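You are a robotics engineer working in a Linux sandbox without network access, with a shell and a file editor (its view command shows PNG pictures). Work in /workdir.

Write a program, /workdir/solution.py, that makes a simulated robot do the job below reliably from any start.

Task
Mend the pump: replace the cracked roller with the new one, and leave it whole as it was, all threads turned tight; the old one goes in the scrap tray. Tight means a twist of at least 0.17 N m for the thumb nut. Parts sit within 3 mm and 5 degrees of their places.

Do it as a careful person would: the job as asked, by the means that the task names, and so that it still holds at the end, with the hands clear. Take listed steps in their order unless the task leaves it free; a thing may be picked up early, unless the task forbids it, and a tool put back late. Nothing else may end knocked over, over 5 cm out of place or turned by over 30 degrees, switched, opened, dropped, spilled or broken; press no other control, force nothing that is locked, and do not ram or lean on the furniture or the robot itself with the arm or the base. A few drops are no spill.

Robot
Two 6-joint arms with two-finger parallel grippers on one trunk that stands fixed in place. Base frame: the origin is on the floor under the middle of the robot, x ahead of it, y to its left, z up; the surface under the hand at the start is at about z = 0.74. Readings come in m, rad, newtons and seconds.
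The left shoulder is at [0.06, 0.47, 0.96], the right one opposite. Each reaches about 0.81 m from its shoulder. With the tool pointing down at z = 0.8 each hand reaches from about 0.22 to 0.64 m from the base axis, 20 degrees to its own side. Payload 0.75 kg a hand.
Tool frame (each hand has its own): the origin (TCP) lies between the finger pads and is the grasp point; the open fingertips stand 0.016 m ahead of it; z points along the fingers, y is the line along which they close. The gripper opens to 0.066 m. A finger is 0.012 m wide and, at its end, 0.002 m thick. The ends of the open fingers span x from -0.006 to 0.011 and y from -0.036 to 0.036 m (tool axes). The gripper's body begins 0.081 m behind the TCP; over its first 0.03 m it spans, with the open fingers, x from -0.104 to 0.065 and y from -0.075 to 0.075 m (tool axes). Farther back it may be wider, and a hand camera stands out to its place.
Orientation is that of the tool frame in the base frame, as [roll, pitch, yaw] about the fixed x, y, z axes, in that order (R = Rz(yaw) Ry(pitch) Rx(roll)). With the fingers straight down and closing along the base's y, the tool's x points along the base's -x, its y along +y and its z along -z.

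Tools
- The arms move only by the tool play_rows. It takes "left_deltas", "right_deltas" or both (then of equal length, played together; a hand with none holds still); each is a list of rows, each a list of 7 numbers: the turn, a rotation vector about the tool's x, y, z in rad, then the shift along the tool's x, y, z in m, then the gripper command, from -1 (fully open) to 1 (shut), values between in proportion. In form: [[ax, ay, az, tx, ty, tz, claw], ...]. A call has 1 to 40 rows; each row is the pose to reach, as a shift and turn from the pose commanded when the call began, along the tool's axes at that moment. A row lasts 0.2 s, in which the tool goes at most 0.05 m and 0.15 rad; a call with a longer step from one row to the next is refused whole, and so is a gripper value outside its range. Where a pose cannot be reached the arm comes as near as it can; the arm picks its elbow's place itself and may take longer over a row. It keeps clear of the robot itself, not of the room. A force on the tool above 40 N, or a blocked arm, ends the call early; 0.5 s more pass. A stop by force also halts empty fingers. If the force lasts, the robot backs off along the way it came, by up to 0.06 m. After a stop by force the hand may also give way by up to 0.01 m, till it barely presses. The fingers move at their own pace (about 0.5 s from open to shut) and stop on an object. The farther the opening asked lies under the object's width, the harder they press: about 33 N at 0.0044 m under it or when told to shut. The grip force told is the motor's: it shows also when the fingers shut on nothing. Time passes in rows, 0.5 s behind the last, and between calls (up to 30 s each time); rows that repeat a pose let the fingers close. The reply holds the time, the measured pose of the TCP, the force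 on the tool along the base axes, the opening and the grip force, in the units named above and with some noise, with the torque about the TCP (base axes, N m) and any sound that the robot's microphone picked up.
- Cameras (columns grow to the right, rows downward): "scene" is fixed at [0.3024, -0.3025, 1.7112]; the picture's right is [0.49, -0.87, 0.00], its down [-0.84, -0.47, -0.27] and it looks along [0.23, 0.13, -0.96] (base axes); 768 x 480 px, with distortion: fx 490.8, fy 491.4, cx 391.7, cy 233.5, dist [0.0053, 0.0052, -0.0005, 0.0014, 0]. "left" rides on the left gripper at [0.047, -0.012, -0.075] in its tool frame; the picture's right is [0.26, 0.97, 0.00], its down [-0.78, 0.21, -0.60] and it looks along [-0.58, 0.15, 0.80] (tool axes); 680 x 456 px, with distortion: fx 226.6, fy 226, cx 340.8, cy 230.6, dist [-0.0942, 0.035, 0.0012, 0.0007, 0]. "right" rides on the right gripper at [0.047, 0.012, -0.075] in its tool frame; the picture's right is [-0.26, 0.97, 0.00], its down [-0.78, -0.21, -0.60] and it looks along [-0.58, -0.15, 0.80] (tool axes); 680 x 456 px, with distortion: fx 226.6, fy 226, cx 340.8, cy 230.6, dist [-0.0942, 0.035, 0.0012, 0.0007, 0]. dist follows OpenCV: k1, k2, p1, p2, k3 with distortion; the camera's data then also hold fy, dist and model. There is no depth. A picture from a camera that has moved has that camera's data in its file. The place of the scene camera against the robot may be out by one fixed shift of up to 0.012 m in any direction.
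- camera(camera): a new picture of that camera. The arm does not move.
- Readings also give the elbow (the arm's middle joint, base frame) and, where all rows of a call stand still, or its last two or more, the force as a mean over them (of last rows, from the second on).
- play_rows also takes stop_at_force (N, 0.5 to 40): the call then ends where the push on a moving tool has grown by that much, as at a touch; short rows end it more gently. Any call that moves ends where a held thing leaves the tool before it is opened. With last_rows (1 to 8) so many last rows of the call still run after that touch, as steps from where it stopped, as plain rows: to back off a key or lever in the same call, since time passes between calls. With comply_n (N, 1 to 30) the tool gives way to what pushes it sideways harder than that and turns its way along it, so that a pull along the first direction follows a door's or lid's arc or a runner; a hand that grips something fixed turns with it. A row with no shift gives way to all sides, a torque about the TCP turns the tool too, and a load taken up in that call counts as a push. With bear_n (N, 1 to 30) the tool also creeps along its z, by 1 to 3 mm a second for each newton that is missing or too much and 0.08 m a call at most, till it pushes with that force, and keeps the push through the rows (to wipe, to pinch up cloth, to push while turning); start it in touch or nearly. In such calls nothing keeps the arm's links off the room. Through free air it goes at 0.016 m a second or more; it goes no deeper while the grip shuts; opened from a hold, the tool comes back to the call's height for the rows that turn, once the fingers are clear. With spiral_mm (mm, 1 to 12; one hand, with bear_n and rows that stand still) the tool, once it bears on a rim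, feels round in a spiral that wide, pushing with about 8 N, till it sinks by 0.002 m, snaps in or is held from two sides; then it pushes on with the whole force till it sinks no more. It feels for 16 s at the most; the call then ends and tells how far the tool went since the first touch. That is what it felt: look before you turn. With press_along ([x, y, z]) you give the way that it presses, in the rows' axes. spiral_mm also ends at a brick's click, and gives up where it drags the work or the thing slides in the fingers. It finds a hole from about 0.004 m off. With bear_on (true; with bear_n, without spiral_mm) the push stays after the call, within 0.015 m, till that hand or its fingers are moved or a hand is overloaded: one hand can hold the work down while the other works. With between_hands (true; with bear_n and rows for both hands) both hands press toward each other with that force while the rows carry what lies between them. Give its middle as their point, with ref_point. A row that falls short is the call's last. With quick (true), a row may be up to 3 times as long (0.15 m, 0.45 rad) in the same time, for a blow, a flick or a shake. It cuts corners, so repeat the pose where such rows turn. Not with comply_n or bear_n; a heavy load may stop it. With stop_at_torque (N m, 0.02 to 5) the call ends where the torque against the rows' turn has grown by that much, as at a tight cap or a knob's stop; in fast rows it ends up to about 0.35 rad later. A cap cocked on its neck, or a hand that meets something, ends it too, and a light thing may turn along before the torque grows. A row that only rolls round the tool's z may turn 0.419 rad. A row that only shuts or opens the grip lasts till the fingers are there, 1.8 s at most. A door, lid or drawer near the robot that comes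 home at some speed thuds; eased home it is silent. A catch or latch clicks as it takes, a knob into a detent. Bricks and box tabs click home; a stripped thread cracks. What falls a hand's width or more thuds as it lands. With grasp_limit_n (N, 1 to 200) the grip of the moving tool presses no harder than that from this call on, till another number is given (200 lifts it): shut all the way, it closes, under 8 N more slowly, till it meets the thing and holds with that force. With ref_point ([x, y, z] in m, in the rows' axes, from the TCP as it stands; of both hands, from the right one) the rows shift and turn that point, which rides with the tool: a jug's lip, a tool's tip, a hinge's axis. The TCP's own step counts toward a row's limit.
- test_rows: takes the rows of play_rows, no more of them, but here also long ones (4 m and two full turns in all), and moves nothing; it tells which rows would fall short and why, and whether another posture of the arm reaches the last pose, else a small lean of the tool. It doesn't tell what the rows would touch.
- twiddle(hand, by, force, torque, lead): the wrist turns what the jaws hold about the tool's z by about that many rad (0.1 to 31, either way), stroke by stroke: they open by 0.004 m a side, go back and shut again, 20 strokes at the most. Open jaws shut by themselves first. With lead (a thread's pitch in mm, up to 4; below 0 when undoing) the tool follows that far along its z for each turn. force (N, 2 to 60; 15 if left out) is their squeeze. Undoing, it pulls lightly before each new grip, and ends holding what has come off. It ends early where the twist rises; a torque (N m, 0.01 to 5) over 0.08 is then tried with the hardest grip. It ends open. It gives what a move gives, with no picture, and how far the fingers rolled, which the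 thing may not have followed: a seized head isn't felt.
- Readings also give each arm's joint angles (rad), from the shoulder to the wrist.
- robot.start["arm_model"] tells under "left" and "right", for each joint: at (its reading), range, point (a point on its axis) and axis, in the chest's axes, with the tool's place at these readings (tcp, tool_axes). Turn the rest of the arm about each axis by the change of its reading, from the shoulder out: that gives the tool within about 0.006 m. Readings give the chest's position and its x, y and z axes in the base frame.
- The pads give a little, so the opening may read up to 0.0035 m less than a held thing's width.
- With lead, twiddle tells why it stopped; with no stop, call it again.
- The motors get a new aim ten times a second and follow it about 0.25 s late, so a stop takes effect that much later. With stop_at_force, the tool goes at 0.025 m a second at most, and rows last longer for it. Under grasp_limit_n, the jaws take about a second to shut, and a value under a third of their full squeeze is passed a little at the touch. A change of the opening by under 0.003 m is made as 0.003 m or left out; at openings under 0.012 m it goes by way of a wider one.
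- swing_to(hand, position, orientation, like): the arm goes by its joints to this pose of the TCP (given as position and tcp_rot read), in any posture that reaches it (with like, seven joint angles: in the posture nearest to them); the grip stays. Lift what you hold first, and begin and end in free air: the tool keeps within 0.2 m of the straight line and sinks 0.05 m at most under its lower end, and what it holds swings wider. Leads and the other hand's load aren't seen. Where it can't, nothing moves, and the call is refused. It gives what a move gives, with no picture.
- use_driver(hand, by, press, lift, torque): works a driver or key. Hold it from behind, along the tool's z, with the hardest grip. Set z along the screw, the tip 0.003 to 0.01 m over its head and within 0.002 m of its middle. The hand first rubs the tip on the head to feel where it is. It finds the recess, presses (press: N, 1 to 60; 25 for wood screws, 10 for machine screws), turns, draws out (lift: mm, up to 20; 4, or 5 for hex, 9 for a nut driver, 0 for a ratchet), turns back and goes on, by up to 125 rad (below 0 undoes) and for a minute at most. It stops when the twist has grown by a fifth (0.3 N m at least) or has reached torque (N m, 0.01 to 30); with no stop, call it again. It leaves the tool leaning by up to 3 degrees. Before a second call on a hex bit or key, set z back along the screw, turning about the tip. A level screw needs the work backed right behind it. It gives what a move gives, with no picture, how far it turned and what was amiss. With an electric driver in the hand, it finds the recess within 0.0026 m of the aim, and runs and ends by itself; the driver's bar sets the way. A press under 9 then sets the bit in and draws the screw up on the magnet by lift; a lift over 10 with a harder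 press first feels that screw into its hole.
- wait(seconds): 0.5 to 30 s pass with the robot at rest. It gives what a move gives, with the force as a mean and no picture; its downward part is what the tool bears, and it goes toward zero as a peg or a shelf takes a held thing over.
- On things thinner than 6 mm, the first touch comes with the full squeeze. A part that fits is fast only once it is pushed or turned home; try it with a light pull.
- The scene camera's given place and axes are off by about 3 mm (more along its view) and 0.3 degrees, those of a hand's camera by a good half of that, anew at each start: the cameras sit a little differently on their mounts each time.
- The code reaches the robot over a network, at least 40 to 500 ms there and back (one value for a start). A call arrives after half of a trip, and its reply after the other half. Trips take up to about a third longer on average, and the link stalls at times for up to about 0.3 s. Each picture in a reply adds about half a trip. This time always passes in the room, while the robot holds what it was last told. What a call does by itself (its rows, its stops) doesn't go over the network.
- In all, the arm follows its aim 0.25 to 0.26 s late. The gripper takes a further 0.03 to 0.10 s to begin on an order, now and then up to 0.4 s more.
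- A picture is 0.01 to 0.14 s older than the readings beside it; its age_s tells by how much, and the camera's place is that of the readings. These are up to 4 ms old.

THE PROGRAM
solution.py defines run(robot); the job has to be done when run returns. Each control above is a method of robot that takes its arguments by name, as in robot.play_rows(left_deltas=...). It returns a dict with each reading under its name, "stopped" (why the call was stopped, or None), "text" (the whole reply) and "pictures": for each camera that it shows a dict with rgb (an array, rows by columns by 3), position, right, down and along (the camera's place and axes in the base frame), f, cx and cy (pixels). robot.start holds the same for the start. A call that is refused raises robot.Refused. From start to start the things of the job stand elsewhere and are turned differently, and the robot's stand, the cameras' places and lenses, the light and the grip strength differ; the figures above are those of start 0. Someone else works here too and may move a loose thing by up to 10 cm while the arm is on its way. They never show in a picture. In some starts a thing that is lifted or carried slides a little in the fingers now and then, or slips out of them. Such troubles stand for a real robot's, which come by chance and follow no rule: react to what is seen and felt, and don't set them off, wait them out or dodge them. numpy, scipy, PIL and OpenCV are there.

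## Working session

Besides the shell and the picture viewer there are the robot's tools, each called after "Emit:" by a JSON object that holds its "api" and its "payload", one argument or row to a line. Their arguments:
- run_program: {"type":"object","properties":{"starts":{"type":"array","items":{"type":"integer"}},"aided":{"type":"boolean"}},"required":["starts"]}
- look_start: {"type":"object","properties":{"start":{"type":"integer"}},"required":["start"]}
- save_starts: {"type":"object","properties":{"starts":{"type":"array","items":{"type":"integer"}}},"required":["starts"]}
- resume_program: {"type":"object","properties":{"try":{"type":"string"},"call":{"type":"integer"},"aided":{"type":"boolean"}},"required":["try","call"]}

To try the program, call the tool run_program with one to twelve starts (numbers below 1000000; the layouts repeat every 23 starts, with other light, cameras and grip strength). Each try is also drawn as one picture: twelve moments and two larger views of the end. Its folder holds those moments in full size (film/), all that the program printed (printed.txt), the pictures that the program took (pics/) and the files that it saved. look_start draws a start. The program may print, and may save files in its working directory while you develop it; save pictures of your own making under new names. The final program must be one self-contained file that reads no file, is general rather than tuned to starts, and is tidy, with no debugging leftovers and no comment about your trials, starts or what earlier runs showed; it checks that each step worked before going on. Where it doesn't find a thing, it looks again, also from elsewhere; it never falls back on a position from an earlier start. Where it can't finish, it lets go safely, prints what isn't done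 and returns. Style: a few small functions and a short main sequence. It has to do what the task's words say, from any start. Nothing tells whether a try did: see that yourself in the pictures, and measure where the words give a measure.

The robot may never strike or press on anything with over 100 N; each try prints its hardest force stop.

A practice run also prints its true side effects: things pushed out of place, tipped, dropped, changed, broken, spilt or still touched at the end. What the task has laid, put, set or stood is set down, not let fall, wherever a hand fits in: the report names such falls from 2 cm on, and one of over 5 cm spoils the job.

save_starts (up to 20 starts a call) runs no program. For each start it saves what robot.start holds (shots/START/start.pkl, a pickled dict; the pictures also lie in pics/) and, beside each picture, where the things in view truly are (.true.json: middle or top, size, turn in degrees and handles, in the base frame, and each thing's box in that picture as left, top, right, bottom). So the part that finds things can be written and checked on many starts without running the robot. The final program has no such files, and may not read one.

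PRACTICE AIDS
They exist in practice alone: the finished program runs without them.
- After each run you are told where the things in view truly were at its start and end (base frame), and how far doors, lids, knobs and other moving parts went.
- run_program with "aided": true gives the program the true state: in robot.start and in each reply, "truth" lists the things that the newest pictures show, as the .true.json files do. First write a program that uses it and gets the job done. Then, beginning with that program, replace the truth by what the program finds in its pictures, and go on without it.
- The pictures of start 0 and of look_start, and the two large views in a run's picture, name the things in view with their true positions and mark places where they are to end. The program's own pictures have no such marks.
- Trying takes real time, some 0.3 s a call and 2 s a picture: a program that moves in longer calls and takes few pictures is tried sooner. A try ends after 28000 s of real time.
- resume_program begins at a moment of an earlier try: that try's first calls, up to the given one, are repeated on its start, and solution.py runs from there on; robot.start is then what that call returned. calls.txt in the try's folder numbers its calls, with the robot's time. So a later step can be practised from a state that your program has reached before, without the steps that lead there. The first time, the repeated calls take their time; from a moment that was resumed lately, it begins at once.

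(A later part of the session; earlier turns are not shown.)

```bash
cd /workdir && cat src/e_job.py
```

```text
# ---------------------------------------------------------------- the job

TRIES = 5  # at each step
GENTLE, SEATED = 10, 0.15  # the grip that spins a nut, and the twist that no free nut needs
TIGHT, LOOSE, PITCH = 0.111, 0.117, 0.001  # a nut's heights on the pump, and its way in one turn
LOOKOUTS = [np.array([x, side * y, TABLE]) for side in (1, -1)
            for x, y in ((0.6, 0.15), (0.6, 0.35), (0.42, 0.4), (0.42, 0.2), (0.26, 0.25), (0.26, 0.05))]


class Part(Thing):
    """A loose part of the pump, which comes free `rise` above its seat.

    The fingers take it `hold` above its foot, and at its seat up to `play` rad off square (0: it is not round)."""

    def __init__(self, name, shape, tone, sides, seat, rise, hold, play):
        super().__init__(name, shape, tone, sides)
        self.seat, self.rise, self.hold, self.play = shift(seat[0] / 1000, 0, seat[1]), rise, hold, play

    def grasp(self, hand, pose):
        """The tool's pose in the part's frame, to take it from above as it stands or lies at `pose`."""
        hold, play, square = (self.hold, self.play, 0) if upright(pose) else (self.height / 2, 0, np.pi / 2)
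        off = wrap(hand.heading(pose) - bearing(pose[:, 0]) - square, np.pi)
        tool = hand.leaned(shift(*apply(pose, UP * hold)) @ downward(hand.heading(pose) - off + np.clip(off, -play, play)))
        return inv(pose) @ tool @ shift(z=0.003 - 0.008 * tilt(tool))

    def span(self, held):
        """An opening that clears the part."""
        return min(np.ptp(apply(inv(held), self.shape[0][0])[:, 1]) + 0.013, OPEN)


class Bench:
    """What is known of the things on the table. One hand works at a time, while the other is parked."""

    def __init__(self, robot):
        self.robot = robot
        self.hands = [Hand(robot, "left"), Hand(robot, "right")]
        self.pump = Thing("pump", HOUSING, (-0.11, 0.22, -0.78))
        self.tray = Thing("scrap tray", TRAY, (0.89, 0.11, -0.75))
        self.board = Thing("spares board", BOARD, (-0.56, 0.15, -0.5))
        self.nuts = [Part("thumb nut", NUT, (-0.07, 0.19, -1.45), 4, (way * STUD_X, TIGHT), 0.006, 0.011, 2) for way in (1, -1)]
        self.cover = Part("cover", COVER, (-0.07, 0.07, -0.3), 1, (0, 0.075), 0.016, 0.044, 0)
        self.bridge = Part("bridge", BRIDGE, (0.57, -0.38, -0.8), 2, (0, 0.0944), 0.009, 0.007, 0)
        self.old = Part("cracked roller", ROLLER, (0.22, -0.3, -0.75), 2, (PIN_X, 0.066), 0.037, 0.021, 0.15)
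        self.new = Part("new roller", ROLLER, (-0.03, 0.09, 0), 2, (PIN_X, 0.066), 0.037, 0.021, 0.15)
        self.mounted = [self.old, self.bridge, self.cover, *self.nuts]
        self.things = [self.pump, self.tray, self.board, self.new, *self.mounted]
        self.hand, self.load, self.held = self.hands[0], None, None  # held: the tool's pose in the load's frame

    def seat(self, part):
        return self.pump.pose @ part.seat

    def nearest(self, pose, wanted=None):
        """The hand for a place: the wanted one if it reaches there, else the nearer one."""
        if wanted and apart(wanted.shoulder, pose) < Hand.REACH:
            return wanted
        return min(self.hands, key=lambda hand: apart(hand.shoulder, pose))

    def use(self, hand):
        if hand is not self.hand:
            self.hand.park()
            self.hand = hand
        if not hand.calibrated and self.pump.pose is not None:
            self.face(self.pump.pose)
            self.sight()
            hand.calibrated = True

    def face(self, pose):
        """Bring the hand's camera over a place, or as near as it goes."""
        hand, reach = self.hand, np.clip(apart(self.hand.shoulder, pose) - 0.01, 0.26, 0.62)
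        place = apply(hand.shoulder @ turn(z=hand.heading(pose)), [reach, 0, 0])
        hand.width = hand.width if self.load else OPEN
        hand.go(hand.above(hand.pose), hand.above(shift(*place) @ downward(hand.heading(pose))))

    def hiding(self, but=None):
        """The fingers and their load, which hide things from the hand's camera."""
        if self.load in (None, but):
            return self.hand.fingers()
        return self.hand.fingers() + placed(self.load.opaque, self.hand.pose @ inv(self.held), 30, False)

    def sight(self):
        """Look at the pump, and learn from it where the hand truly is, or else where the pump has slid to."""
        hand, likely = self.hand, self.pump.pose
        view, others, slack = hand.look(), self.hiding(), [0.01] * 3 + [0.05] * 3
        shape = HOUSING + sum((placed(part.opaque, part.seat, 5, False) for part in self.mounted), [])
        pose, quality, information = view.fit(shape, likely, others, slack)
        if quality < 0.85:
            pose = view.search(shape, likely, others, 0.04, 0.002, np.linspace(-0.12, 0.12, 7))
            pose, quality, information = view.fit(shape, pose, others, slack, WIDE)
        measured = likely @ inv(pose) @ hand.pose
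        print('  sight', mm(gap(measured, hand.pose)), round(quality, 2), end=' '); quality < .9 and show(view, placed(shape, pose) + others, 'sight') is None  # DBG
        if quality < 0.65:
            raise Trouble("the pump is not where it was")
        lever = carry(shift(*-measured[:3, 3]) @ likely)
        if not hand.learn(measured, 4 * lever @ inv(information) @ lever.T + np.diag([1e-8] * 3 + [1e-6] * 3)):
            self.place_pump(pose, likely)
        view.pose = hand.pose @ hand.mount
        return view

    def place_pump(self, pose, before):
        """Take the pump to stand level at this pose, and the same way round as before."""
        yaw = bearing(before[:, 0]) + wrap(bearing(pose[:, 0]) - bearing(before[:, 0]), np.pi)
        self.pump.pose = shift(*pose[:2, 3], TABLE) @ turn(z=yaw)
        print('PUMP', mm(gap(self.pump.pose, shift())))  # DBG

    def measure(self, part, view, likely):
        """Where a part is in a close view."""
        others = self.hiding(part)
        pose, quality, _ = view.fit(part.shape, likely, others, np.r_[[0.002] * 3, 0.01 + 0.03 * abs(likely[2, :3])])
        for start in (likely, view.search(part.shape, likely, others, 0.012, 0.001)):
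            other, merit, _ = view.fit(part.shape, start, others, [0.004] * 3 + [0.1] * 3, WIDE)
            if merit > quality + 0.12:
                pose, quality = other, merit
        print('  measure', part.name, mm(gap(pose, likely)), round(quality, 2)); show(view, placed(part.shape, pose) + others, part.name[:3]); LOG.append((part.name, _N[0], view.raw, view.pose, likely, pose, others, self.robot.last.get('truth'), self.pump.pose))  # DBG
        if quality < (0.55 if part not in (self.load, *self.mounted) else 0.45 if part.opaque else 0.2):
            raise Trouble(f"the {part.name} is not where it should be")
        return pose

    def overview(self):
        self.hand.park()
        return View(self.robot.camera(camera="scene")["pictures"]["scene"])

    def close_view(self, pose):
        self.use(self.hand if self.load else self.nearest(pose, self.hand))
        self.face(pose)
        return self.hand.look()

    def views(self, thing):
        """Ever more views in which a thing may show: where it was, where its colour shows, and all over the table."""
        if thing.pose is not None:
            yield self.close_view(thing.pose)
        overview = self.overview()
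        if not isinstance(thing, Part):
            yield overview
        for place in overview.patches(thing) + LOOKOUTS:
            yield self.close_view(shift(*place))

    def find(self, thing):
        for view in self.views(thing):
            others = self.hiding() + ([] if thing is self.pump else placed(HOUSING, self.pump.pose, 10, False))
            places = [place for place in view.patches(thing) if view.f * thing.radius > 7 * norm(place - view.pose[:3, 3])]
            merit = lambda fit: fit[1] + (fit[1] > 0.7 and thing.pose is not None and apart(fit[0], thing.pose) < 0.02)
            pose, quality = max((view.match(thing, place, others) for place in places), key=merit, default=(None, 0))
            print(' find', thing.name, len(places), round(quality, 2), quality and mm(gap(pose, shift()))); show(view, quality and placed(thing.shape, pose) + others, 'find'); LOG.append(('find ' + thing.name, _N[0], view.raw, view.pose, None, pose, others, self.robot.last.get('truth'), self.pump.pose))  # DBG
            if quality > (0.55 if thing is self.tray else 0.7):
                thing.pose = pose
                return
        raise Trouble(f"the {thing.name} is nowhere to be seen")

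    def find_pump(self):
        before, self.pump.pose = self.pump.pose, None
        try:
            self.find(self.pump)
            self.place_pump(self.pump.pose, shift() if before is None else before)
        except Trouble:
            self.pump.pose = before
            raise

    def free_spot(self, part, hands, least_reach):
        """A place on the table with room for a part and the fingers, which all these hands reach."""
        places = BENCH[::5, ::5].reshape(-1, 3)
        away = lambda pose: norm(places[:, :2] - pose[:2, 3], axis=1)
        reach = np.array([away(hand.shoulder) for hand in hands])
        fit = (reach.min(0) > least_reach) & (reach.max(0) < 0.575) & (places[:, 0] > 0.285) & (abs(places[:, 1]) < 0.5)
        room = np.min([away(thing.pose) - thing.radius - part.radius - 0.04 * (thing is self.pump) for thing in self.things
                       if thing.pose is not None and thing not in (part, *self.mounted)], axis=0)
        merit = np.minimum(room, 0.05) - 0.1 * away(shift(0.33, 0.28 * np.mean([hand.sign for hand in hands])))
        return shift(*places[fit][merit[fit].argmax()])


class Job(Bench):
    """The work. Each step raises Trouble if its check fails, and can be begun again after `recover`."""

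    def check_hold(self, view):
        """See how the load sits in the fingers now."""
        if self.hand.opening < EMPTY:
            raise Trouble(f"the {self.load.name} has slipped out")
        self.held = inv(self.measure(self.load, view, self.hand.pose @ inv(self.held))) @ self.hand.pose

    def reach_for(self, part, held):
        """Bring the open fingers round a part."""
        hand, mounted = self.hand, part in self.mounted
        hand.width = part.span(held)
        hand.hover((self.seat(part) if mounted else part.pose) @ held)
        view = self.sight() if mounted else hand.look()
        part.pose = self.seat(part) if mounted else self.measure(part, view, part.pose)
        hand.settle(part.pose @ held, 0.001)

    def take(self, part, held):
        hand = self.hand
        self.reach_for(part, held)
        hand.grip(0)
        state(hand, 'gripped')  # DBG
        gripped, missed = hand.pose, hand.opening < EMPTY
        hand.slide(UP * (part.rise + 0.014), free=False)
        if hand.pose[2, 3] < gripped[2, 3] + part.rise:
            raise Trouble(f"the {part.name} does not come free")
        if part in self.mounted:
            self.mounted.remove(part)
        if missed:
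            raise Trouble(f"the fingers missed the {part.name}")
        self.load, self.held = part, inv(part.pose) @ gripped
        with suppress(Trouble):
            self.check_hold(hand.look())

    def let_go(self):
        hand, part = self.hand, self.load
        part.pose, self.load = hand.pose @ inv(self.held), None
        hand.grip(part.span(self.held))
        hand.slide(UP * 0.03)

    def put(self, pose):
        """Set the load down."""
        hand, part = self.hand, self.load
        hand.hover(pose @ self.held, 0.015)
        with suppress(Trouble):
            self.check_hold(hand.look())
        if hand.opening < EMPTY:
            raise Trouble(f"the {part.name} has slipped out")
        hand.slide(UP * (part.foot(pose) - part.foot(hand.pose @ inv(self.held)) - 0.004), free=False)
        state(hand, 'down'); print(mm(gap(hand.pose @ inv(self.held), pose)))  # DBG
        self.let_go()
        part.pose = self.measure(part, hand.look(), part.resting(part.pose))

    def set_aside(self, *others):
        """Set the load on a free spot, in reach of other hands too. If it lies, its top points at the shoulder."""
        hand, part = self.hand, self.load
        rest = part.rest(part.pose)
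        spot = self.free_spot(part, {hand, *others}, 0.35 if upright(rest) else 0.5)
        back = (turn(z=0.4) @ rest)[:, 2] if abs(rest[2, 2]) < 0.7 else (rest @ self.held)[:, 0]
        self.put(spot @ turn(z=hand.heading(spot) - bearing(-back)) @ rest)

    def tip_up(self, part):
        """Give a part a quarter turn: take it aslant, and set it down aslant with the wrist rolled half round."""
        middle, heading = shift(*apply(part.pose, UP * part.height / 2)), self.hand.heading(part.pose)
        off = wrap(heading - bearing(part.pose[:, 0]) - np.pi / 2, np.pi)
        self.take(part, inv(part.pose) @ middle @ downward(heading - off) @ turn(y=-0.8) @ shift(z=0.002))
        pose = middle @ downward(heading + 2.7) @ turn(y=0.68) @ inv(self.held)
        self.put(shift(z=TABLE - part.foot(pose)) @ pose)

    def bring(self, part, hand):
        """See to it that a loose part stands upright in reach of a hand."""
        for _ in range(4):
            if part.pose is not None:
                self.use(self.nearest(part.pose, hand))
            self.find(part)
            if upright(part.pose) and 0.33 < apart(hand.shoulder, part.pose) < Hand.REACH:
                return
            self.use(self.nearest(part.pose, self.hand))
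            if upright(part.pose):
                self.square_up(part)
            self.take(part, part.grasp(self.hand, part.pose))
            self.set_aside(hand)
            if not upright(part.pose):
                self.tip_up(part)
        raise Trouble(f"the {part.name} does not stand in reach")

    def square_up(self, part, held=downward(0)):
        """Of the poses that an upright part's symmetry allows, choose the one that lets the hand face it."""
        angle = self.hand.heading(part.pose) - bearing(-(part.pose @ held)[:, 0])
        part.pose = part.pose @ turn(z=angle if part.play else angle - wrap(angle, np.pi))

    def hand_for(self, part):
        """The hand that takes a part to where it belongs."""
        return self.nearest((self.tray if part is self.old else self.pump).pose)

    def fetch(self, part, goal):
        """Get a part into the hand that serves its goal, held as that goal needs it."""
        hand = self.hand_for(part)
        if part in self.mounted:
            self.use(self.nearest(self.pump.pose))
            self.take(part, part.grasp(self.hand, self.seat(part)))
            if self.hand is hand:
                return
            self.set_aside(hand)
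        self.bring(part, hand)
        self.use(hand)
        held = part.grasp(hand, goal)
        self.square_up(part, held)
        self.take(part, held)

    def press_home(self, part):
        """Lower the load onto its seat, ever more firmly where it sticks once it is in. True if it gets there."""
        hand, push, before = self.hand, 0.003, 1
        while push < 0.02:
            miss = gap(self.seat(part), hand.pose @ inv(self.held))
            left = -miss[2]
            print('  press', mm(miss), hand.force)  # DBG
            if left > before - 0.001:
                if left < 0.0025:
                    self.check_hold(self.sight())
                    return (hand.pose @ inv(self.held) - self.seat(part))[2, 3] < 0.003
                if left > part.rise - 0.003:
                    break
                push += 0.005
            before = left
            try:
                hand.slide(np.r_[miss[:2], -min(left, 0.009) - push], free=False)
            except Trouble:
                break
        return False

    def mount(self, part):
        self.fetch(part, self.seat(part))
        hand = self.hand
        hand.hover(self.seat(part) @ self.held, part.rise + 0.014)
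        for k in range(8):
            self.check_hold(self.sight())
            aside = apply(turn(z=2.4 * k), [0.0005 * np.sqrt(k), 0, part.rise + 0.005])
            entry = shift(*aside) @ self.seat(part) @ self.held
            hand.go(hand.angles(entry), speed=0.04)
            hand.settle(entry, 0.0005)
            if self.press_home(part):
                break
            hand.slide(UP * (entry[2, 3] - hand.pose[2, 3] + 0.008), free=False)
        else:
            raise Trouble(f"the {part.name} does not go onto its seat")
        self.mounted.append(part)
        self.let_go()
        self.check_seat(part)

    def check_seat(self, part):
        view = self.sight()
        pose = inv(self.seat(part)) @ self.measure(part, view, self.seat(part))
        if norm(pose[:3, 3]) > 0.0028 or tilt(pose) > 0.08:
            raise Trouble(f"the {part.name} does not sit as it should")

    def set_to(self, nut):
        """Bring the fingers round a nut on the pump. Gives the widest sweep that the arm has there."""
        self.use(self.nearest(self.seat(nut)))
        self.reach_for(nut, nut.grasp(self.hand, self.seat(nut)))
        return self.hand.take_stance()

    def stroke(self, nut, sweep, force):
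        """Swing back with open fingers, grip the nut and turn it from -sweep to sweep. Gives the twist at the end."""
        hand, hold, height = self.hand, UP * 0.0075, nut.seat[2, 3] - PITCH * sweep / np.pi
        hand.wind(apply(nut.pose, hold), -sweep, 0.036)
        with suppress(Trouble):
            nut.pose = self.measure(nut, hand.look(), shift(*nut.pose[:3, 3]))
        miss = apply(nut.pose, hold) - hand.pose[:3, 3]
        print('    miss', mm(np.r_[miss, 0, 0, 0]))  # DBG
        if norm(miss[:2]) > 0.0025 or abs(miss[2]) > 0.004:
            hand.settle(shift(*miss) @ hand.pose, 0.002, 0.0035)
        nut.seat[2, 3] = min(nut.seat[2, 3], height)  # the safe guess, should the stroke be cut short
        hand.wind(hand.pose[:3, 3], sweep, 0, force)
        state(hand, f'stroke {sweep:.2f} twist {hand.twist:.2f}'); print([(o['centre'][2], o['yaw']) for o in LOG[-1][7] or [] if 'nut' in o['name'] and norm(o['centre'] - nut.pose[:3, 3]) < .03])  # DBG
        if hand.opening < 0.018:
            raise Trouble("the fingers lost the thumb nut")
        nut.seat[2, 3] = max(height, TIGHT)
        return hand.twist

    def unscrew(self, nut):
        """Spin a nut up, and off its thread in short strokes, which do not cock it on the stud."""
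        widest = self.set_to(nut)
        self.stroke(nut, -0.4, HARD)
        while (left := (LOOSE - nut.seat[2, 3]) / PITCH * np.pi) > -1.2:
            self.stroke(nut, -np.clip(left - 0.4, 0.55, widest), GENTLE)
        self.leave(nut)

    def tighten(self, nut):
        """Spin a nut down, then feel for its seat in short strokes, and go on till the twist has been firm."""
        widest = self.set_to(nut)
        twist, firmness = self.stroke(nut, 0.25, HARD), 0
        while twist < SEATED and (left := (nut.seat[2, 3] - TIGHT) / PITCH * np.pi) > 0.9:
            self.stroke(nut, min(left - 0.6, widest), GENTLE)
        for _ in range(30):
            twist = self.stroke(nut, 0.1 if twist > SEATED else 0.25, HARD)
            firmness += np.clip(twist - SEATED, 0, 0.12)
            if firmness > 0.21:
                return self.leave(nut)
        self.leave(nut)
        raise Trouble("the thumb nut does not get tight")

    def leave(self, nut):
        """Draw the fingers off a nut, and check that it has come as far as it was turned."""
        hand, nut.seat[2, 3] = self.hand, min(nut.seat[2, 3], LOOSE)
        hand.wind(hand.pose[:3, 3], 0, 0.038)
        hand.slide(UP * 0.035)
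        height = self.measure(nut, self.sight(), self.seat(nut))[2, 3] - TABLE
        hand.rise()
        if abs(height - nut.seat[2, 3]) > 0.0025:
            nut.seat[2, 3] = np.clip(height - PITCH, TIGHT, LOOSE)
            raise Trouble("the thumb nut has not followed the fingers")

    def look_round(self):
        for hand in self.hands:
            hand.park()
            hand.see_fingers()
        self.find_pump()
        self.find(self.tray)
        for place in self.overview().patches(self.board)[:1]:
            self.board.pose = self.new.pose = shift(*place)

    def lay_ready(self):
        self.find(self.new)
        self.bring(self.new, self.hand_for(self.new))

    def take_off(self, part):
        if part in self.mounted:
            if part in self.nuts:
                self.unscrew(part)
            self.fetch(part, self.seat(part))
            self.set_aside()
        else:
            self.find(part)

    def spot_crack(self):
        """The cracked roller is the one that has gone brown."""
        self.use(self.nearest(self.pump.pose))
        self.face(self.pump.pose)
        tops = np.array([disc(7.5, 94, x) for x in (-PIN_X, PIN_X)])
        brown = np.median(self.sight().tones(apply(self.pump.pose, tops)) @ [1, -1, 0], axis=1)
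        print('brown', brown)  # DBG
        if not abs(brown[1] - brown[0]) > 0.2:
            raise Trouble("the rollers look alike")
        self.old.seat = self.new.seat = shift(np.sign(brown[1] - brown[0]) * PIN_X / 1000, 0, 0.066)

    def in_tray(self):
        self.find(self.tray)
        self.find(self.old)
        middle = apply(inv(self.tray.pose) @ self.old.pose, UP * self.old.height / 2)
        return (abs(middle) < [0.06, 0.045, 0.03]).all()

    def scrap(self):
        if self.old in self.mounted or not self.in_tray():
            self.fetch(self.old, self.tray.pose)
            self.find(self.tray)
            spot = shift(*self.tray.pose[:2, 3], TABLE + 0.004)
            self.put(spot @ turn(z=self.hand.heading(spot) - bearing(-self.held[:, 0])))

    def recover(self):
        """Come clear with empty fingers, whatever was going on."""
        hand, part = self.hand, self.load
        if part or hand.opening > EMPTY:
            hand.grip(0 if part else min(hand.opening + 0.012, max(hand.width, 0.037)))
        if part and hand.opening < EMPTY:
            part.pose, self.load = hand.pose @ inv(self.held), None
            if apart(part.pose, self.seat(part)) < 0.005:
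                self.mounted.append(part)
        if hand.pose[2, 3] < TRAVEL - 0.02:
            hand.slide(UP * 0.04, free=False)
        hand.rise()
        if self.load:
            self.set_aside()

    def attempt(self, step, *arguments):
        for again in range(TRIES):
            try:
                if again:
                    self.recover()
                    self.find_pump()
                step(*arguments)
                return True
            except (Trouble, self.robot.Refused) as trouble:
                print(f"Trouble: {trouble}.")
                state(self.hand, 'trouble'); truth(self.robot)  # DBG
        return False

    def steps(self):
        yield "find the pump and the scrap tray", self.look_round
        yield "lay the new roller ready", self.lay_ready
        for part in (*self.nuts, self.cover, self.bridge):
            yield f"take off the {part.name}", self.take_off, part
        yield "tell which roller is cracked", self.spot_crack
        yield "put it in the scrap tray", self.scrap
        for part in (self.new, self.bridge, self.cover):
            yield f"mount the {part.name}", self.mount, part
        for nut in self.nuts:
            yield "set a thumb nut on", self.mount, nut
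            yield "turn it tight", self.tighten, nut
        yield "check the scrap tray", self.scrap
```

```bash
cd /workdir && cat src/z_run.py src/dbg.py b.sh v.sh m.sh sub.py; cat src/a_geom.py src/b_shapes.py
```

```text
def run(robot):
    robot = Counting(robot)  # DBG
    job = Job(robot)
    steps = list(job.steps())
    if RESUME: job = restore(robot._r, RESUME[0]); steps = list(job.steps())[RESUME[1]:]  # DBG
    while steps and job.attempt(*steps[0][1:]):
        steps.pop(0)
        checkpoint(job, str(16 - len(steps)))  # DBG
        if 16 - len(steps) == STOP: break  # DBG
    with suppress(Trouble, robot.Refused):
        if steps:
            job.recover()
        job.hand.park()
    print("Not done: " + "; ".join(step[0] for step in steps) + "." if steps else "The pump is mended.")
    dump(LOG, 'log.pkl'); dump(MOVES, 'moves.pkl')  # DBG
import pickle
np.set_printoptions(suppress=True,linewidth=200,precision=4)
_N=[0]
def mm(e): return str(np.round(np.array(e[:3])*1e3,1))+str(np.round(np.degrees(e[3:]),1))
def show(view,shape,tag,k=2):
    im=(255*(np.clip(cv2.resize(view.image[...,::-1],None,fx=k,fy=k,interpolation=cv2.INTER_CUBIC),0,255)/255.)**0.7).astype(np.uint8)
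    if shape:
        for p in (view.pixels(flat(view.outline(shape)[0]))+.5)*k-.5: cv2.circle(im,tuple(np.rint(p).astype(int)),1,(0,255,0),-1)
    _N[0]+=1
    if tag: cv2.imwrite(f'd{_N[0]:03d}_{tag}.jpg',im)
    return im
def truth(robot,names=None):
    if 'truth' not in robot.start: return
    r=robot.camera(camera='scene')
    for o in r.get('truth',[]):
        if 'centre' in o and (names is None or any(n in o['name'] for n in names)): print('   T',o['name'],o['centre'],o['yaw'],o['tilt'],end=';')
    print()
def extra(r): return [l for l in r['text'].split('\n') if not l.startswith(('left_','right_','chest'))]
def state(h,tag=''): print(tag,'t',h.reply['clock'],'p',np.round(h.pose[:3,3]*1e3,1),'op',h.opening,'F',h.force,'M',h.moment,'gf',h.reply[h.side+'_finger_force'],[l for l in extra(h.reply)[1:] if 'joints allow' not in l])
def heading(h,p): return bearing(np.array(p[:2])-h.points[1][:2])
def pump_truth(t):
    T={o['name']:o for o in t}; c=T['pump cover']['centre']
    return shift(c[0],c[1],0.74)@turn(z=np.radians(T['pump cover']['yaw']))
class Counting:
    def __init__(s,robot,n=0): TOFILE.append(1); s._r,s.n,s.start,s.Refused=robot,n,robot.start,robot.Refused
    def __getattr__(s,name):
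        f=getattr(s._r,name)
        def call(**kw):
            r=f(**kw); s.n+=1; s.last=r
            return r
        return call
LOG=[]
RESUME=None
STOP=99
MOVES=[]
import io
class _P(pickle.Pickler):
    def persistent_id(s,o):
        if isinstance(o,Counting): return 'robot'
        if isinstance(o,type) and o.__name__ in ('Job','Hand','Part','View','Thing'): return o.__name__
class _U(pickle.Unpickler):
    def persistent_load(s,i): return s.robot if i=='robot' else globals()[i]
def dump(o,path):
    with open(path,'wb') as f: _P(f).dump(o)
def load(path,robot=None):
    u=_U(open(path,'rb')); u.robot=robot; return u.load()
def checkpoint(job,name):
    dump((job,job.robot.n),f'ck_{name}.pkl')
    print('== CHECKPOINT',name,'call',job.robot.n,'t',job.hand.reply['clock'])
def restore(robot,path):
    r=Counting(robot); job,r.n=load(path,r); r.last=robot.start
    job.cover.shape=COVER
    return job

import builtins,os
def print(*a,**k):
    if not TOFILE: return builtins.print(*a,**k)
    with open('dbg.txt','a') as f: builtins.print(*a,file=f,**k)
    if a and str(a[0]).startswith(('Trouble','Not done','The pump','!')): builtins.print(*a,**k)
TOFILE=[]
#!/bin/bash
# usage: b.sh [extra python line]   (debug build)
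cd /workdir; cat src/[a-f]_*.py src/dbg.py > lib.py; (cat lib.py; if [ -f "$1" ]; then cat $1; else cat src/z_run.py; echo "$1"; fi) > solution.py; python -c "import ast;ast.parse(open('solution.py').read())"
#!/bin/bash
# v.sh run from to : condensed log between checkpoints
sed -n "/CHECKPOINT $2 /,/CHECKPOINT $3 /p" $(ls /workdir/runs/$1/dbg.txt /workdir/runs/$1/printed.txt 2>/dev/null | head -1) | grep -v "^   T " | sed -E 's/(miss|press) (\[[^]]*\])\[[^]]*\]/\1 \2/; s/ M \[[^]]*\]//; s/; the commanded pose is now the measured one//; s/ +/ /g; s/\[ /[/g; s/ \[\]$//' | awk '{ if ($1=="miss") printf "%s", substr($0,6); else printf "\n%s", $0 }' | cut -c1-230
#!/bin/bash
# m.sh run cols scale n1 n2 ...
cd /workdir; r=$1; c=$2; s=$3; shift 3; f=""; for n in "$@"; do f="$f $(ls runs/$r/d$(printf %03d $n)_*)"; done
python mont.py $c $f; python -c "
import cv2; im=cv2.imread('v/m.png'); cv2.imwrite('v/m.png',cv2.resize(im,None,fx=$s,fy=$s,interpolation=cv2.INTER_AREA))"
def sub(p,*pairs):
    s=open(p).read()
    for a,b in pairs:
        assert s.count(a)>=1,(p,a)
        s=s.replace(a,b)
    open(p,'w').write(s)
from contextlib import suppress

import cv2
import numpy as np
from numpy.linalg import inv, norm
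from scipy.spatial.transform import Rotation

TABLE, TRAVEL = 0.74, 0.93  # heights of the table, and of the fingertips on longer ways
OPEN, EMPTY, HARD = 0.066, 0.006, 200  # widest opening, opening that holds nothing, and no limit on the grip
UP = np.array([0.0, 0.0, 1.0])


class Trouble(Exception):
    """A step did not work."""


# ---------------------------------------------------------------- geometry

def rot(vector):
    return Rotation.from_rotvec(vector).as_matrix()


def rotvec(pose):
    return Rotation.from_matrix(pose[:3, :3]).as_rotvec()


def frame(axes=np.eye(3), place=(0, 0, 0)):
    pose = np.eye(4)
    pose[:3, :3], pose[:3, 3] = axes, place
    return pose


def shift(x=0.0, y=0.0, z=0.0):
    return frame(place=(x, y, z))


def turn(x=0.0, y=0.0, z=0.0):
    return frame(rot([x, y, z]))


def apply(pose, points):
    return np.asarray(points) @ pose[:3, :3].T + pose[:3, 3]


def gap(a, b):
    """Shift and turn that lead from pose b to pose a."""
    return np.r_[a[:3, 3] - b[:3, 3], rotvec(a[:3, :3] @ b[:3, :3].T)]


def moved(pose, step):
    return frame(rot(step[3:]) @ pose[:3, :3], pose[:3, 3] + step[:3])


def unit(vectors):
    return vectors / (norm(vectors, axis=-1, keepdims=True) + 1e-12)


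def bearing(vector):
    return np.arctan2(vector[1], vector[0])


def wrap(angle, period=2 * np.pi):
    return (angle + period / 2) % period - period / 2


def tilt(pose):
    return np.arccos(min(1.0, abs(pose[2, 2])))


def upright(pose):
    return pose[2, 2] > 0.7


def apart(a, b):
    """Level distance between two poses."""
    return norm(a[:2, 3] - b[:2, 3])


def downward(yaw):
    return turn(z=yaw) @ turn(y=np.pi)


def carry(pose):
    """Turns a small shift and turn of a frame, on its own axes, into the same motion told at the origin."""
    axes = pose[:3, :3]
    return np.block([[axes, np.cross(pose[:3, 3], axes.T).T], [np.zeros((3, 3)), axes]])


# ---------------------------------------------------------------- shapes
# A shape is a list of convex solids (points, layer, edge). A solid hides the outlines of those of its own and lower
# layers. Its own outline is not used, or darker or lighter than what lies round it, or either.

UNUSED, DARK, LIGHT, EITHER = 0, 1, -1, 2


def disc(radius, z, x=0.0, y=0.0):
    """Points of a level circle; all shapes are given in mm."""
    a = np.linspace(0, 2 * np.pi, 48, endpoint=False)
    return np.c_[x + radius * np.cos(a), y + radius * np.sin(a), np.full(48, z)] / 1000


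def ends(radius, low, high, layer, edge, x=0.0):
    """The two ends of a cylinder or a hole, each of which shows from its own side only."""
    return [(disc(radius, low, x)[::-1], layer, edge), (disc(radius, high, x), layer, edge)]


def cylinder(radius, low, high, x=0.0, y=0.0):
    return np.r_[disc(radius, low, x, y), disc(radius, high, x, y)]


def slab(half_x, half_y, low, high, radius):
    return np.vstack([cylinder(radius, low, high, x * (half_x - radius), y * (half_y - radius))
                      for x in (-1, 1) for y in (-1, 1)])


def box(half_x, half_y, low, high, radius):
    a, b = np.mgrid[0:np.pi / 2:4j, 0:np.pi / 2:4j].reshape(2, -1)
    corner = np.array([half_x, half_y, (high - low) / 2]) + radius * (
        np.c_[np.cos(a) * np.cos(b), np.sin(a) * np.cos(b), np.sin(b)] - 1)
    signs = np.mgrid[-1:2:2, -1:2:2, -1:2:2].reshape(3, -1).T
    return ((corner * signs[:, None]).reshape(-1, 3) + [0, 0, (low + high) / 2]) / 1000


def placed(shape, pose, layer=0, used=True):
    return [(apply(pose, points), own + layer, edge if used else UNUSED) for points, own, edge in shape]


def finger_shape(opening):
    tip = [[8.4, 0, 15.2], [-1.3, 0, 15.2], [8.4, 2.4, 15.2], [-1.3, 2.4, 15.2],
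           [19.9, 5.3, -40], [-20.9, 5.3, -40], [19.9, 24, -40], [-20.9, 24, -40]]
    root = [[x, y, z] for x, z in ((20, -35), (-20, -35), (31, -47), (28, -62), (-29, -62)) for y in (4, 27)]
    return [((np.array(points) / 1000 + [0, opening / 2, -0.013]) * [1, side, 1], layer, edge)
            for side in (-1, 1) for points, layer, edge in ((tip, 50, DARK), (root, 51, UNUSED))]


STUD_X, PIN_X = 61.1, 17.2
HOUSING = [(box(77.9, 59.85, 3.1, 63.3, 5.1), 0, DARK), (cylinder(43, 63.3, 75), 1, EITHER), (disc(37, 75), 2, DARK)]
COVER = [(box(15, 6, 36, 52, 1), 0, UNUSED), (cylinder(43, 0, 36), 1, DARK), (box(58, 9, 32, 36, 0.1), 0, EITHER)]
BRIDGE = [(box(27.05, 8.05, 0.2, 11.3, 1), 0, EITHER)]
for way in (-1, 1):
    HOUSING += [(cylinder(8, 63.3, 106.5, way * STUD_X), 3, EITHER),  # post
                (cylinder(3, 106.5, 123, way * STUD_X), 4, UNUSED),  # stud
                (cylinder(11, 66, 94, way * PIN_X), 3, UNUSED)]  # roller
    HOUSING += [(cylinder(6, way * 43, way * 72, x, 69.2)[:, [0, 2, 1]], 1, UNUSED) for x in (-16, 16)]  # tube ends
    COVER += [(cylinder(11, 32, 36, way * STUD_X), 1, EITHER), (disc(3.6, 34, way * STUD_X), 2, EITHER)]
    BRIDGE += ends(3.9, 0.2, 11.3, 2, EITHER, way * PIN_X)
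NUT = [(np.r_[cylinder(12.9, 5.3, 16.6), cylinder(11.7, 4.7, 17.6)], 1, DARK), (cylinder(7, 0, 4.7), 0, UNUSED),
       (disc(3.3, 17.7), 2, DARK)]
ROLLER = [(cylinder(11, 0, 28), 0, EITHER), *ends(11, 0, 28, 1, EITHER), *ends(3.9, 0, 28, 2, DARK)]
TRAY = [(slab(64, 49, 1.5, 24, 8), 0, DARK)]
BOARD = [(slab(50, 50, 0, 8, 10), 0, DARK)]
```

```bash
cd /workdir && cat src/c_vision.py
```

```text
# ---------------------------------------------------------------- vision

WIDE = (14, 10, 6, 4, 3, 2, 2)  # how far edges are sought, in pixels, round by round
CELL = 0.002
BENCH = np.mgrid[0.17:0.78:CELL, -0.6:0.6:CELL, TABLE:TABLE:1j][..., 0].transpose(1, 2, 0)


def flat(points):
    return points[..., :2] / np.maximum(points[..., 2:], 1e-3)


class View:
    """A picture with its lens, and its camera's pose in the base frame."""

    def __init__(self, picture):
        self.image = cv2.GaussianBlur(picture["rgb"].astype(np.float32), (0, 0), 0.6)
        self.f = picture["f"]
        self.raw = {k: v for k, v in picture.items()}  # DBG
        self.lens = np.array([[self.f, 0, picture["cx"]], [0, picture.get("fy", self.f), picture["cy"]], [0, 0, 1]])
        self.dist = np.array(picture.get("dist", np.zeros(5)), float)
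        axes = np.c_[picture["right"], picture["down"], picture["along"]]
        self.pose = frame(Rotation.from_matrix(axes).as_matrix(), picture["position"])

    def pixels(self, rays):
        x, y = rays[..., 0], rays[..., 1]
        k1, k2, p1, p2, k3 = self.dist
        r = np.minimum(x * x + y * y, 5)
        gain = 1 + r * (k1 + r * (k2 + r * k3))
        bent = [x * gain + 2 * p1 * x * y + p2 * (r + 2 * x * x), y * gain + 2 * p2 * x * y + p1 * (r + 2 * y * y)]
        return np.stack(bent, -1) * self.lens.diagonal()[:2] + self.lens[:2, 2]

    def project(self, points):
        return self.pixels(flat(apply(inv(self.pose), points)))

    def shows(self, pixels):
        return ((pixels > 3) & (pixels < np.array(self.image.shape[1::-1]) - 4)).all(-1)

    def colours(self, pixels):
        pixels = np.clip(pixels, -9, 9999).astype(np.float32)
        return cv2.remap(self.image, pixels[..., 0], pixels[..., 1], cv2.INTER_CUBIC, borderMode=cv2.BORDER_REPLICATE)

    def averted(self, points):
        """Whether these points (camera frame) form a disc that does not show its face."""
        if len(points) != 48:
            return False
        across = points[24] - points[0]
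        return np.cross(across, unit(points[36] - points[12])) @ points[0] * self.f > -3.5 * points[0] @ points[0]

    def outline(self, shape):
        """Visible points on a shape's outlines (camera frame), their normals in the picture and their edge kinds."""
        shape = [solid for solid in placed(shape, inv(self.pose)) if not self.averted(solid[0])]
        hulls = []
        for points, _, _ in shape:
            hull = points[cv2.convexHull(flat(points).astype(np.float32), returnPoints=False)[:, 0]]
            sides = np.roll(flat(hull), -1, 0) - flat(hull)
            hulls.append((hull, norm(sides, axis=1), unit(sides[:, ::-1] * [1, -1])))
        found = [np.zeros((0, 6))]
        for (hull, lengths, normals), (_, layer, edge) in zip(hulls, shape):
            if edge == UNUSED or hull[:, 2].min() < 0.01:
                continue
            way_round = np.r_[0, np.cumsum(lengths)]
            at = np.linspace(0, way_round[-1], int(np.clip(way_round[-1] * self.f / 3, 10, 500)), endpoint=False)
            corners = np.c_[flat(hull), 1 / hull[:, 2]]
            x, y, near = (np.interp(at, way_round, np.r_[c, c[0]]) for c in corners.T)
            rays = np.c_[x, y]
            seen = self.shows(self.pixels(rays))
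            for (other, _, outward), (_, other_layer, _) in zip(hulls, shape):
                if other is not hull and other_layer >= layer:
                    seen &= (rays @ outward.T - (flat(other) * outward).sum(1)).max(1) > 2.5 / self.f
            side = np.searchsorted(way_round, at, "right") - 1
            found.append(np.c_[rays / near[:, None], 1 / near, normals[side], np.full(len(at), edge)][seen])
        found = np.vstack(found)
        return found[:, :3], found[:, 3:5], found[:, 5]

    def edges(self, rays, normals, kinds, reach):
        """The best edge within `reach` pixels along each normal, and how clear it is (0 to 1)."""
        steps = np.arange(-reach - 1, reach + 1.1, 0.5)
        lines = rays[:, None] + steps[:, None] * normals[:, None] / self.f
        beside = normals[:, None, ::-1] * [1, -1] / self.f
        colours = sum(self.colours(self.pixels(lines + k * beside)) for k in (-1, 0, 1)) / 3
        change = colours[:, 2:] - colours[:, :-2]
        slope = norm(change, axis=2) * ((kinds[:, None] == EITHER) | (change.sum(2) * kinds[:, None] > 0))
        before, peak, after, steps = slope[:, :-2], slope[:, 1:-1], slope[:, 2:], steps[2:-2]
        merit = peak * (peak > before) * (peak >= after) * np.exp(-0.7 * (steps / reach) ** 2)
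        best = np.arange(len(rays)), merit.argmax(1)
        fine = (after - before)[best] / np.maximum((2 * peak - before - after)[best], 1e-6)
        offsets = steps[best[1]] + np.clip(fine, -1, 1) / 4
        return rays + normals * offsets[:, None] / self.f, np.clip((peak[best] - 3) / 10, 0, 1) * (merit[best] > 0)

    def fit(self, shape, pose, others, slack, reaches=WIDE[2:]):
        """Move a shape from its likely pose onto the picture's edges; slack: how far it may go on its own six axes.

        Gives the pose, the share of the outline that lies on edges, and the fit's information matrix."""
        likely, prior = pose, np.diag(1 / np.square(slack))
        for reach in reaches:
            points, normals, kinds = self.outline(placed(shape, pose) + others)
            if len(points) < 12:
                return pose, 0.0, prior
            targets, clear = self.edges(flat(points), normals, kinds, reach)
            own = apply(inv(pose) @ self.pose, points)
            for _ in range(4):
                to_camera = inv(self.pose) @ pose
                points = apply(to_camera, own)
                miss = ((targets - flat(points)) * normals).sum(1) * self.f
                pull = np.c_[normals, -(normals * flat(points)).sum(1)] / points[:, 2:] * self.f @ to_camera[:3, :3]
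                jacobian = np.c_[pull, np.cross(own, pull)]
                weighted = jacobian.T * clear / (1 + (4 * miss / reach) ** 2) ** 2
                information = weighted @ jacobian + prior
                step = np.linalg.solve(information, weighted @ miss - prior @ gap(inv(likely) @ pose, np.eye(4)))
                pose = pose @ moved(np.eye(4), step)
        return pose, float(np.mean((abs(miss) < 1) * (clear > 0.2))), information

    def contrast(self, shape, poses, others):
        """How well the outline of a shape lies along edges of the picture, for many poses close to the first."""
        points, normals, kinds = self.outline(placed(shape, poses[0]) + others)
        if len(points) < 12:
            return np.zeros(len(poses))
        some = slice(None, None, len(points) // 200 + 1)
        moves = inv(self.pose) @ np.array(poses) @ inv(poses[0]) @ self.pose
        rays = flat(points[some] @ moves[:, :3, :3].transpose(0, 2, 1) + moves[:, None, :3, 3])
        out = normals[some] * 2 / self.f
        across, along = (self.colours(self.pixels(rays + d)) - self.colours(self.pixels(rays - d))
                         for d in (out, out[:, ::-1] * [1, -1]))
        right_way = (kinds[some] == EITHER) | (across.sum(2) * kinds[some] > 0)
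        return (np.sqrt(norm(across, axis=2)) * right_way - np.sqrt(norm(along, axis=2))).mean(1)

    def search(self, shape, pose, others, reach, step, turns=(0,)):
        """The best of the poses on a level grid round the given one."""
        grid = np.arange(-round(reach / step), round(reach / step) + 1) * step
        shifts = np.array([shift()] + [shift(x, y) for x in grid for y in grid])
        poses = [shifts @ pose @ turn(z=angle) for angle in turns]
        scores = np.concatenate([self.contrast(shape, group, others) for group in poses])
        return np.concatenate(poses)[scores.argmax()]

    def tones(self, points):
        """Redness, blueness and brightness (logarithmic) at a grid of points; NaN outside the picture."""
        rays = flat(apply(inv(self.pose), points))
        pixels = self.pixels(np.clip(rays, -3, 3))
        tones = np.log(np.maximum(self.colours(pixels), 0) + 10) @ [[1, 0, 1 / 3], [-1, -1, 1 / 3], [0, 1, 1 / 3]]
        return np.where(self.shows(pixels)[..., None], tones, np.nan)

    def patches(self, thing):
        """Places, the best first, where a patch of the thing's colour and size shows on the table."""
        grid = BENCH + UP * thing.height / 2
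        tones = self.tones(grid)
        tones -= np.median(tones[tones[..., 2] >= np.nanquantile(tones[..., 2], 0.6)], axis=0)
        alike = np.nan_to_num(np.exp(-np.square((cv2.GaussianBlur(tones, (3, 3), 0) - thing.tone) / thing.spread).sum(2) / 2))
        size = thing.radius / CELL
        inner, outer = (cv2.GaussianBlur(alike, (0, 0), k * size) for k in (0.5, 2))
        _, blobs, measures, _ = cv2.connectedComponentsWithStats((inner > 0.12).astype(np.uint8))
        merit = (inner - 1.1 * outer) * (measures[blobs, cv2.CC_STAT_AREA] < 18 * size ** 2) * (BENCH[..., 0] < 0.72)
        places = []
        while len(places) < 4 and merit.max() > 0.02:
            places.append(BENCH.reshape(-1, 3)[merit.argmax()])
            merit[norm(BENCH - places[-1], axis=2) < 2 * thing.radius] = 0
        return places

    def match(self, thing, place, others):
        """The way of lying near a place that suits the picture best, and how well it does."""
        fits = []
        for rest in thing.rests:
            step = 0.001 + 0.04 * thing.radius
            turns = np.arange(0, np.pi, 2 * step / thing.radius)
            pose = self.search(placed(thing.shape, rest), shift(*place), others, 10 * step, step, turns) @ rest
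            slack = np.r_[0.005, 0.005, 0.005, 0.005 + 0.2 * abs(pose[2, :3])]
            fits.append(self.fit(thing.shape, pose, others, slack)[:2])
        return max(fits, key=lambda fit: fit[1])


class Thing:
    """A shape that stands on its origin. Its tone is told against the table's; it can rest on so many sides."""

    def __init__(self, name, shape, tone, sides=1):
        self.name, self.shape, self.tone, self.pose = name, shape, np.array(tone), None
        self.opaque = [] if shape is COVER else shape
        self.points = np.vstack([solid[0] for solid in shape])
        self.radius, self.height = norm(self.points[:, :2], axis=1).max(), shape[0][0][:, 2].max()
        self.spread = np.r_[[0.012 + 0.25 * norm(tone[:2]) + 0.03 * abs(tone[2])] * 2, 0.3 + 0.15 * abs(tone[2])]
        tipped = [turn(x=k * np.pi / 2) @ shift(z=-self.height / 2) for k in range(1, sides)]
        self.rests = [shift()] + [shift(z=-self.foot(pose)) @ pose for pose in tipped]

    def foot(self, pose):
        return apply(pose, self.points)[:, 2].min()

    def rest(self, pose):
        """The way of resting that is nearest to a pose."""
        return max(self.rests, key=lambda rest: rest[2, :3] @ pose[2, :3])

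    def resting(self, pose):
        """The pose into which the thing settles when it is let go."""
        base = pose @ inv(self.rest(pose))
        return shift(*base[:2, 3], self.foot(pose)) @ turn(z=bearing(base[:, 0])) @ self.rest(pose)
```

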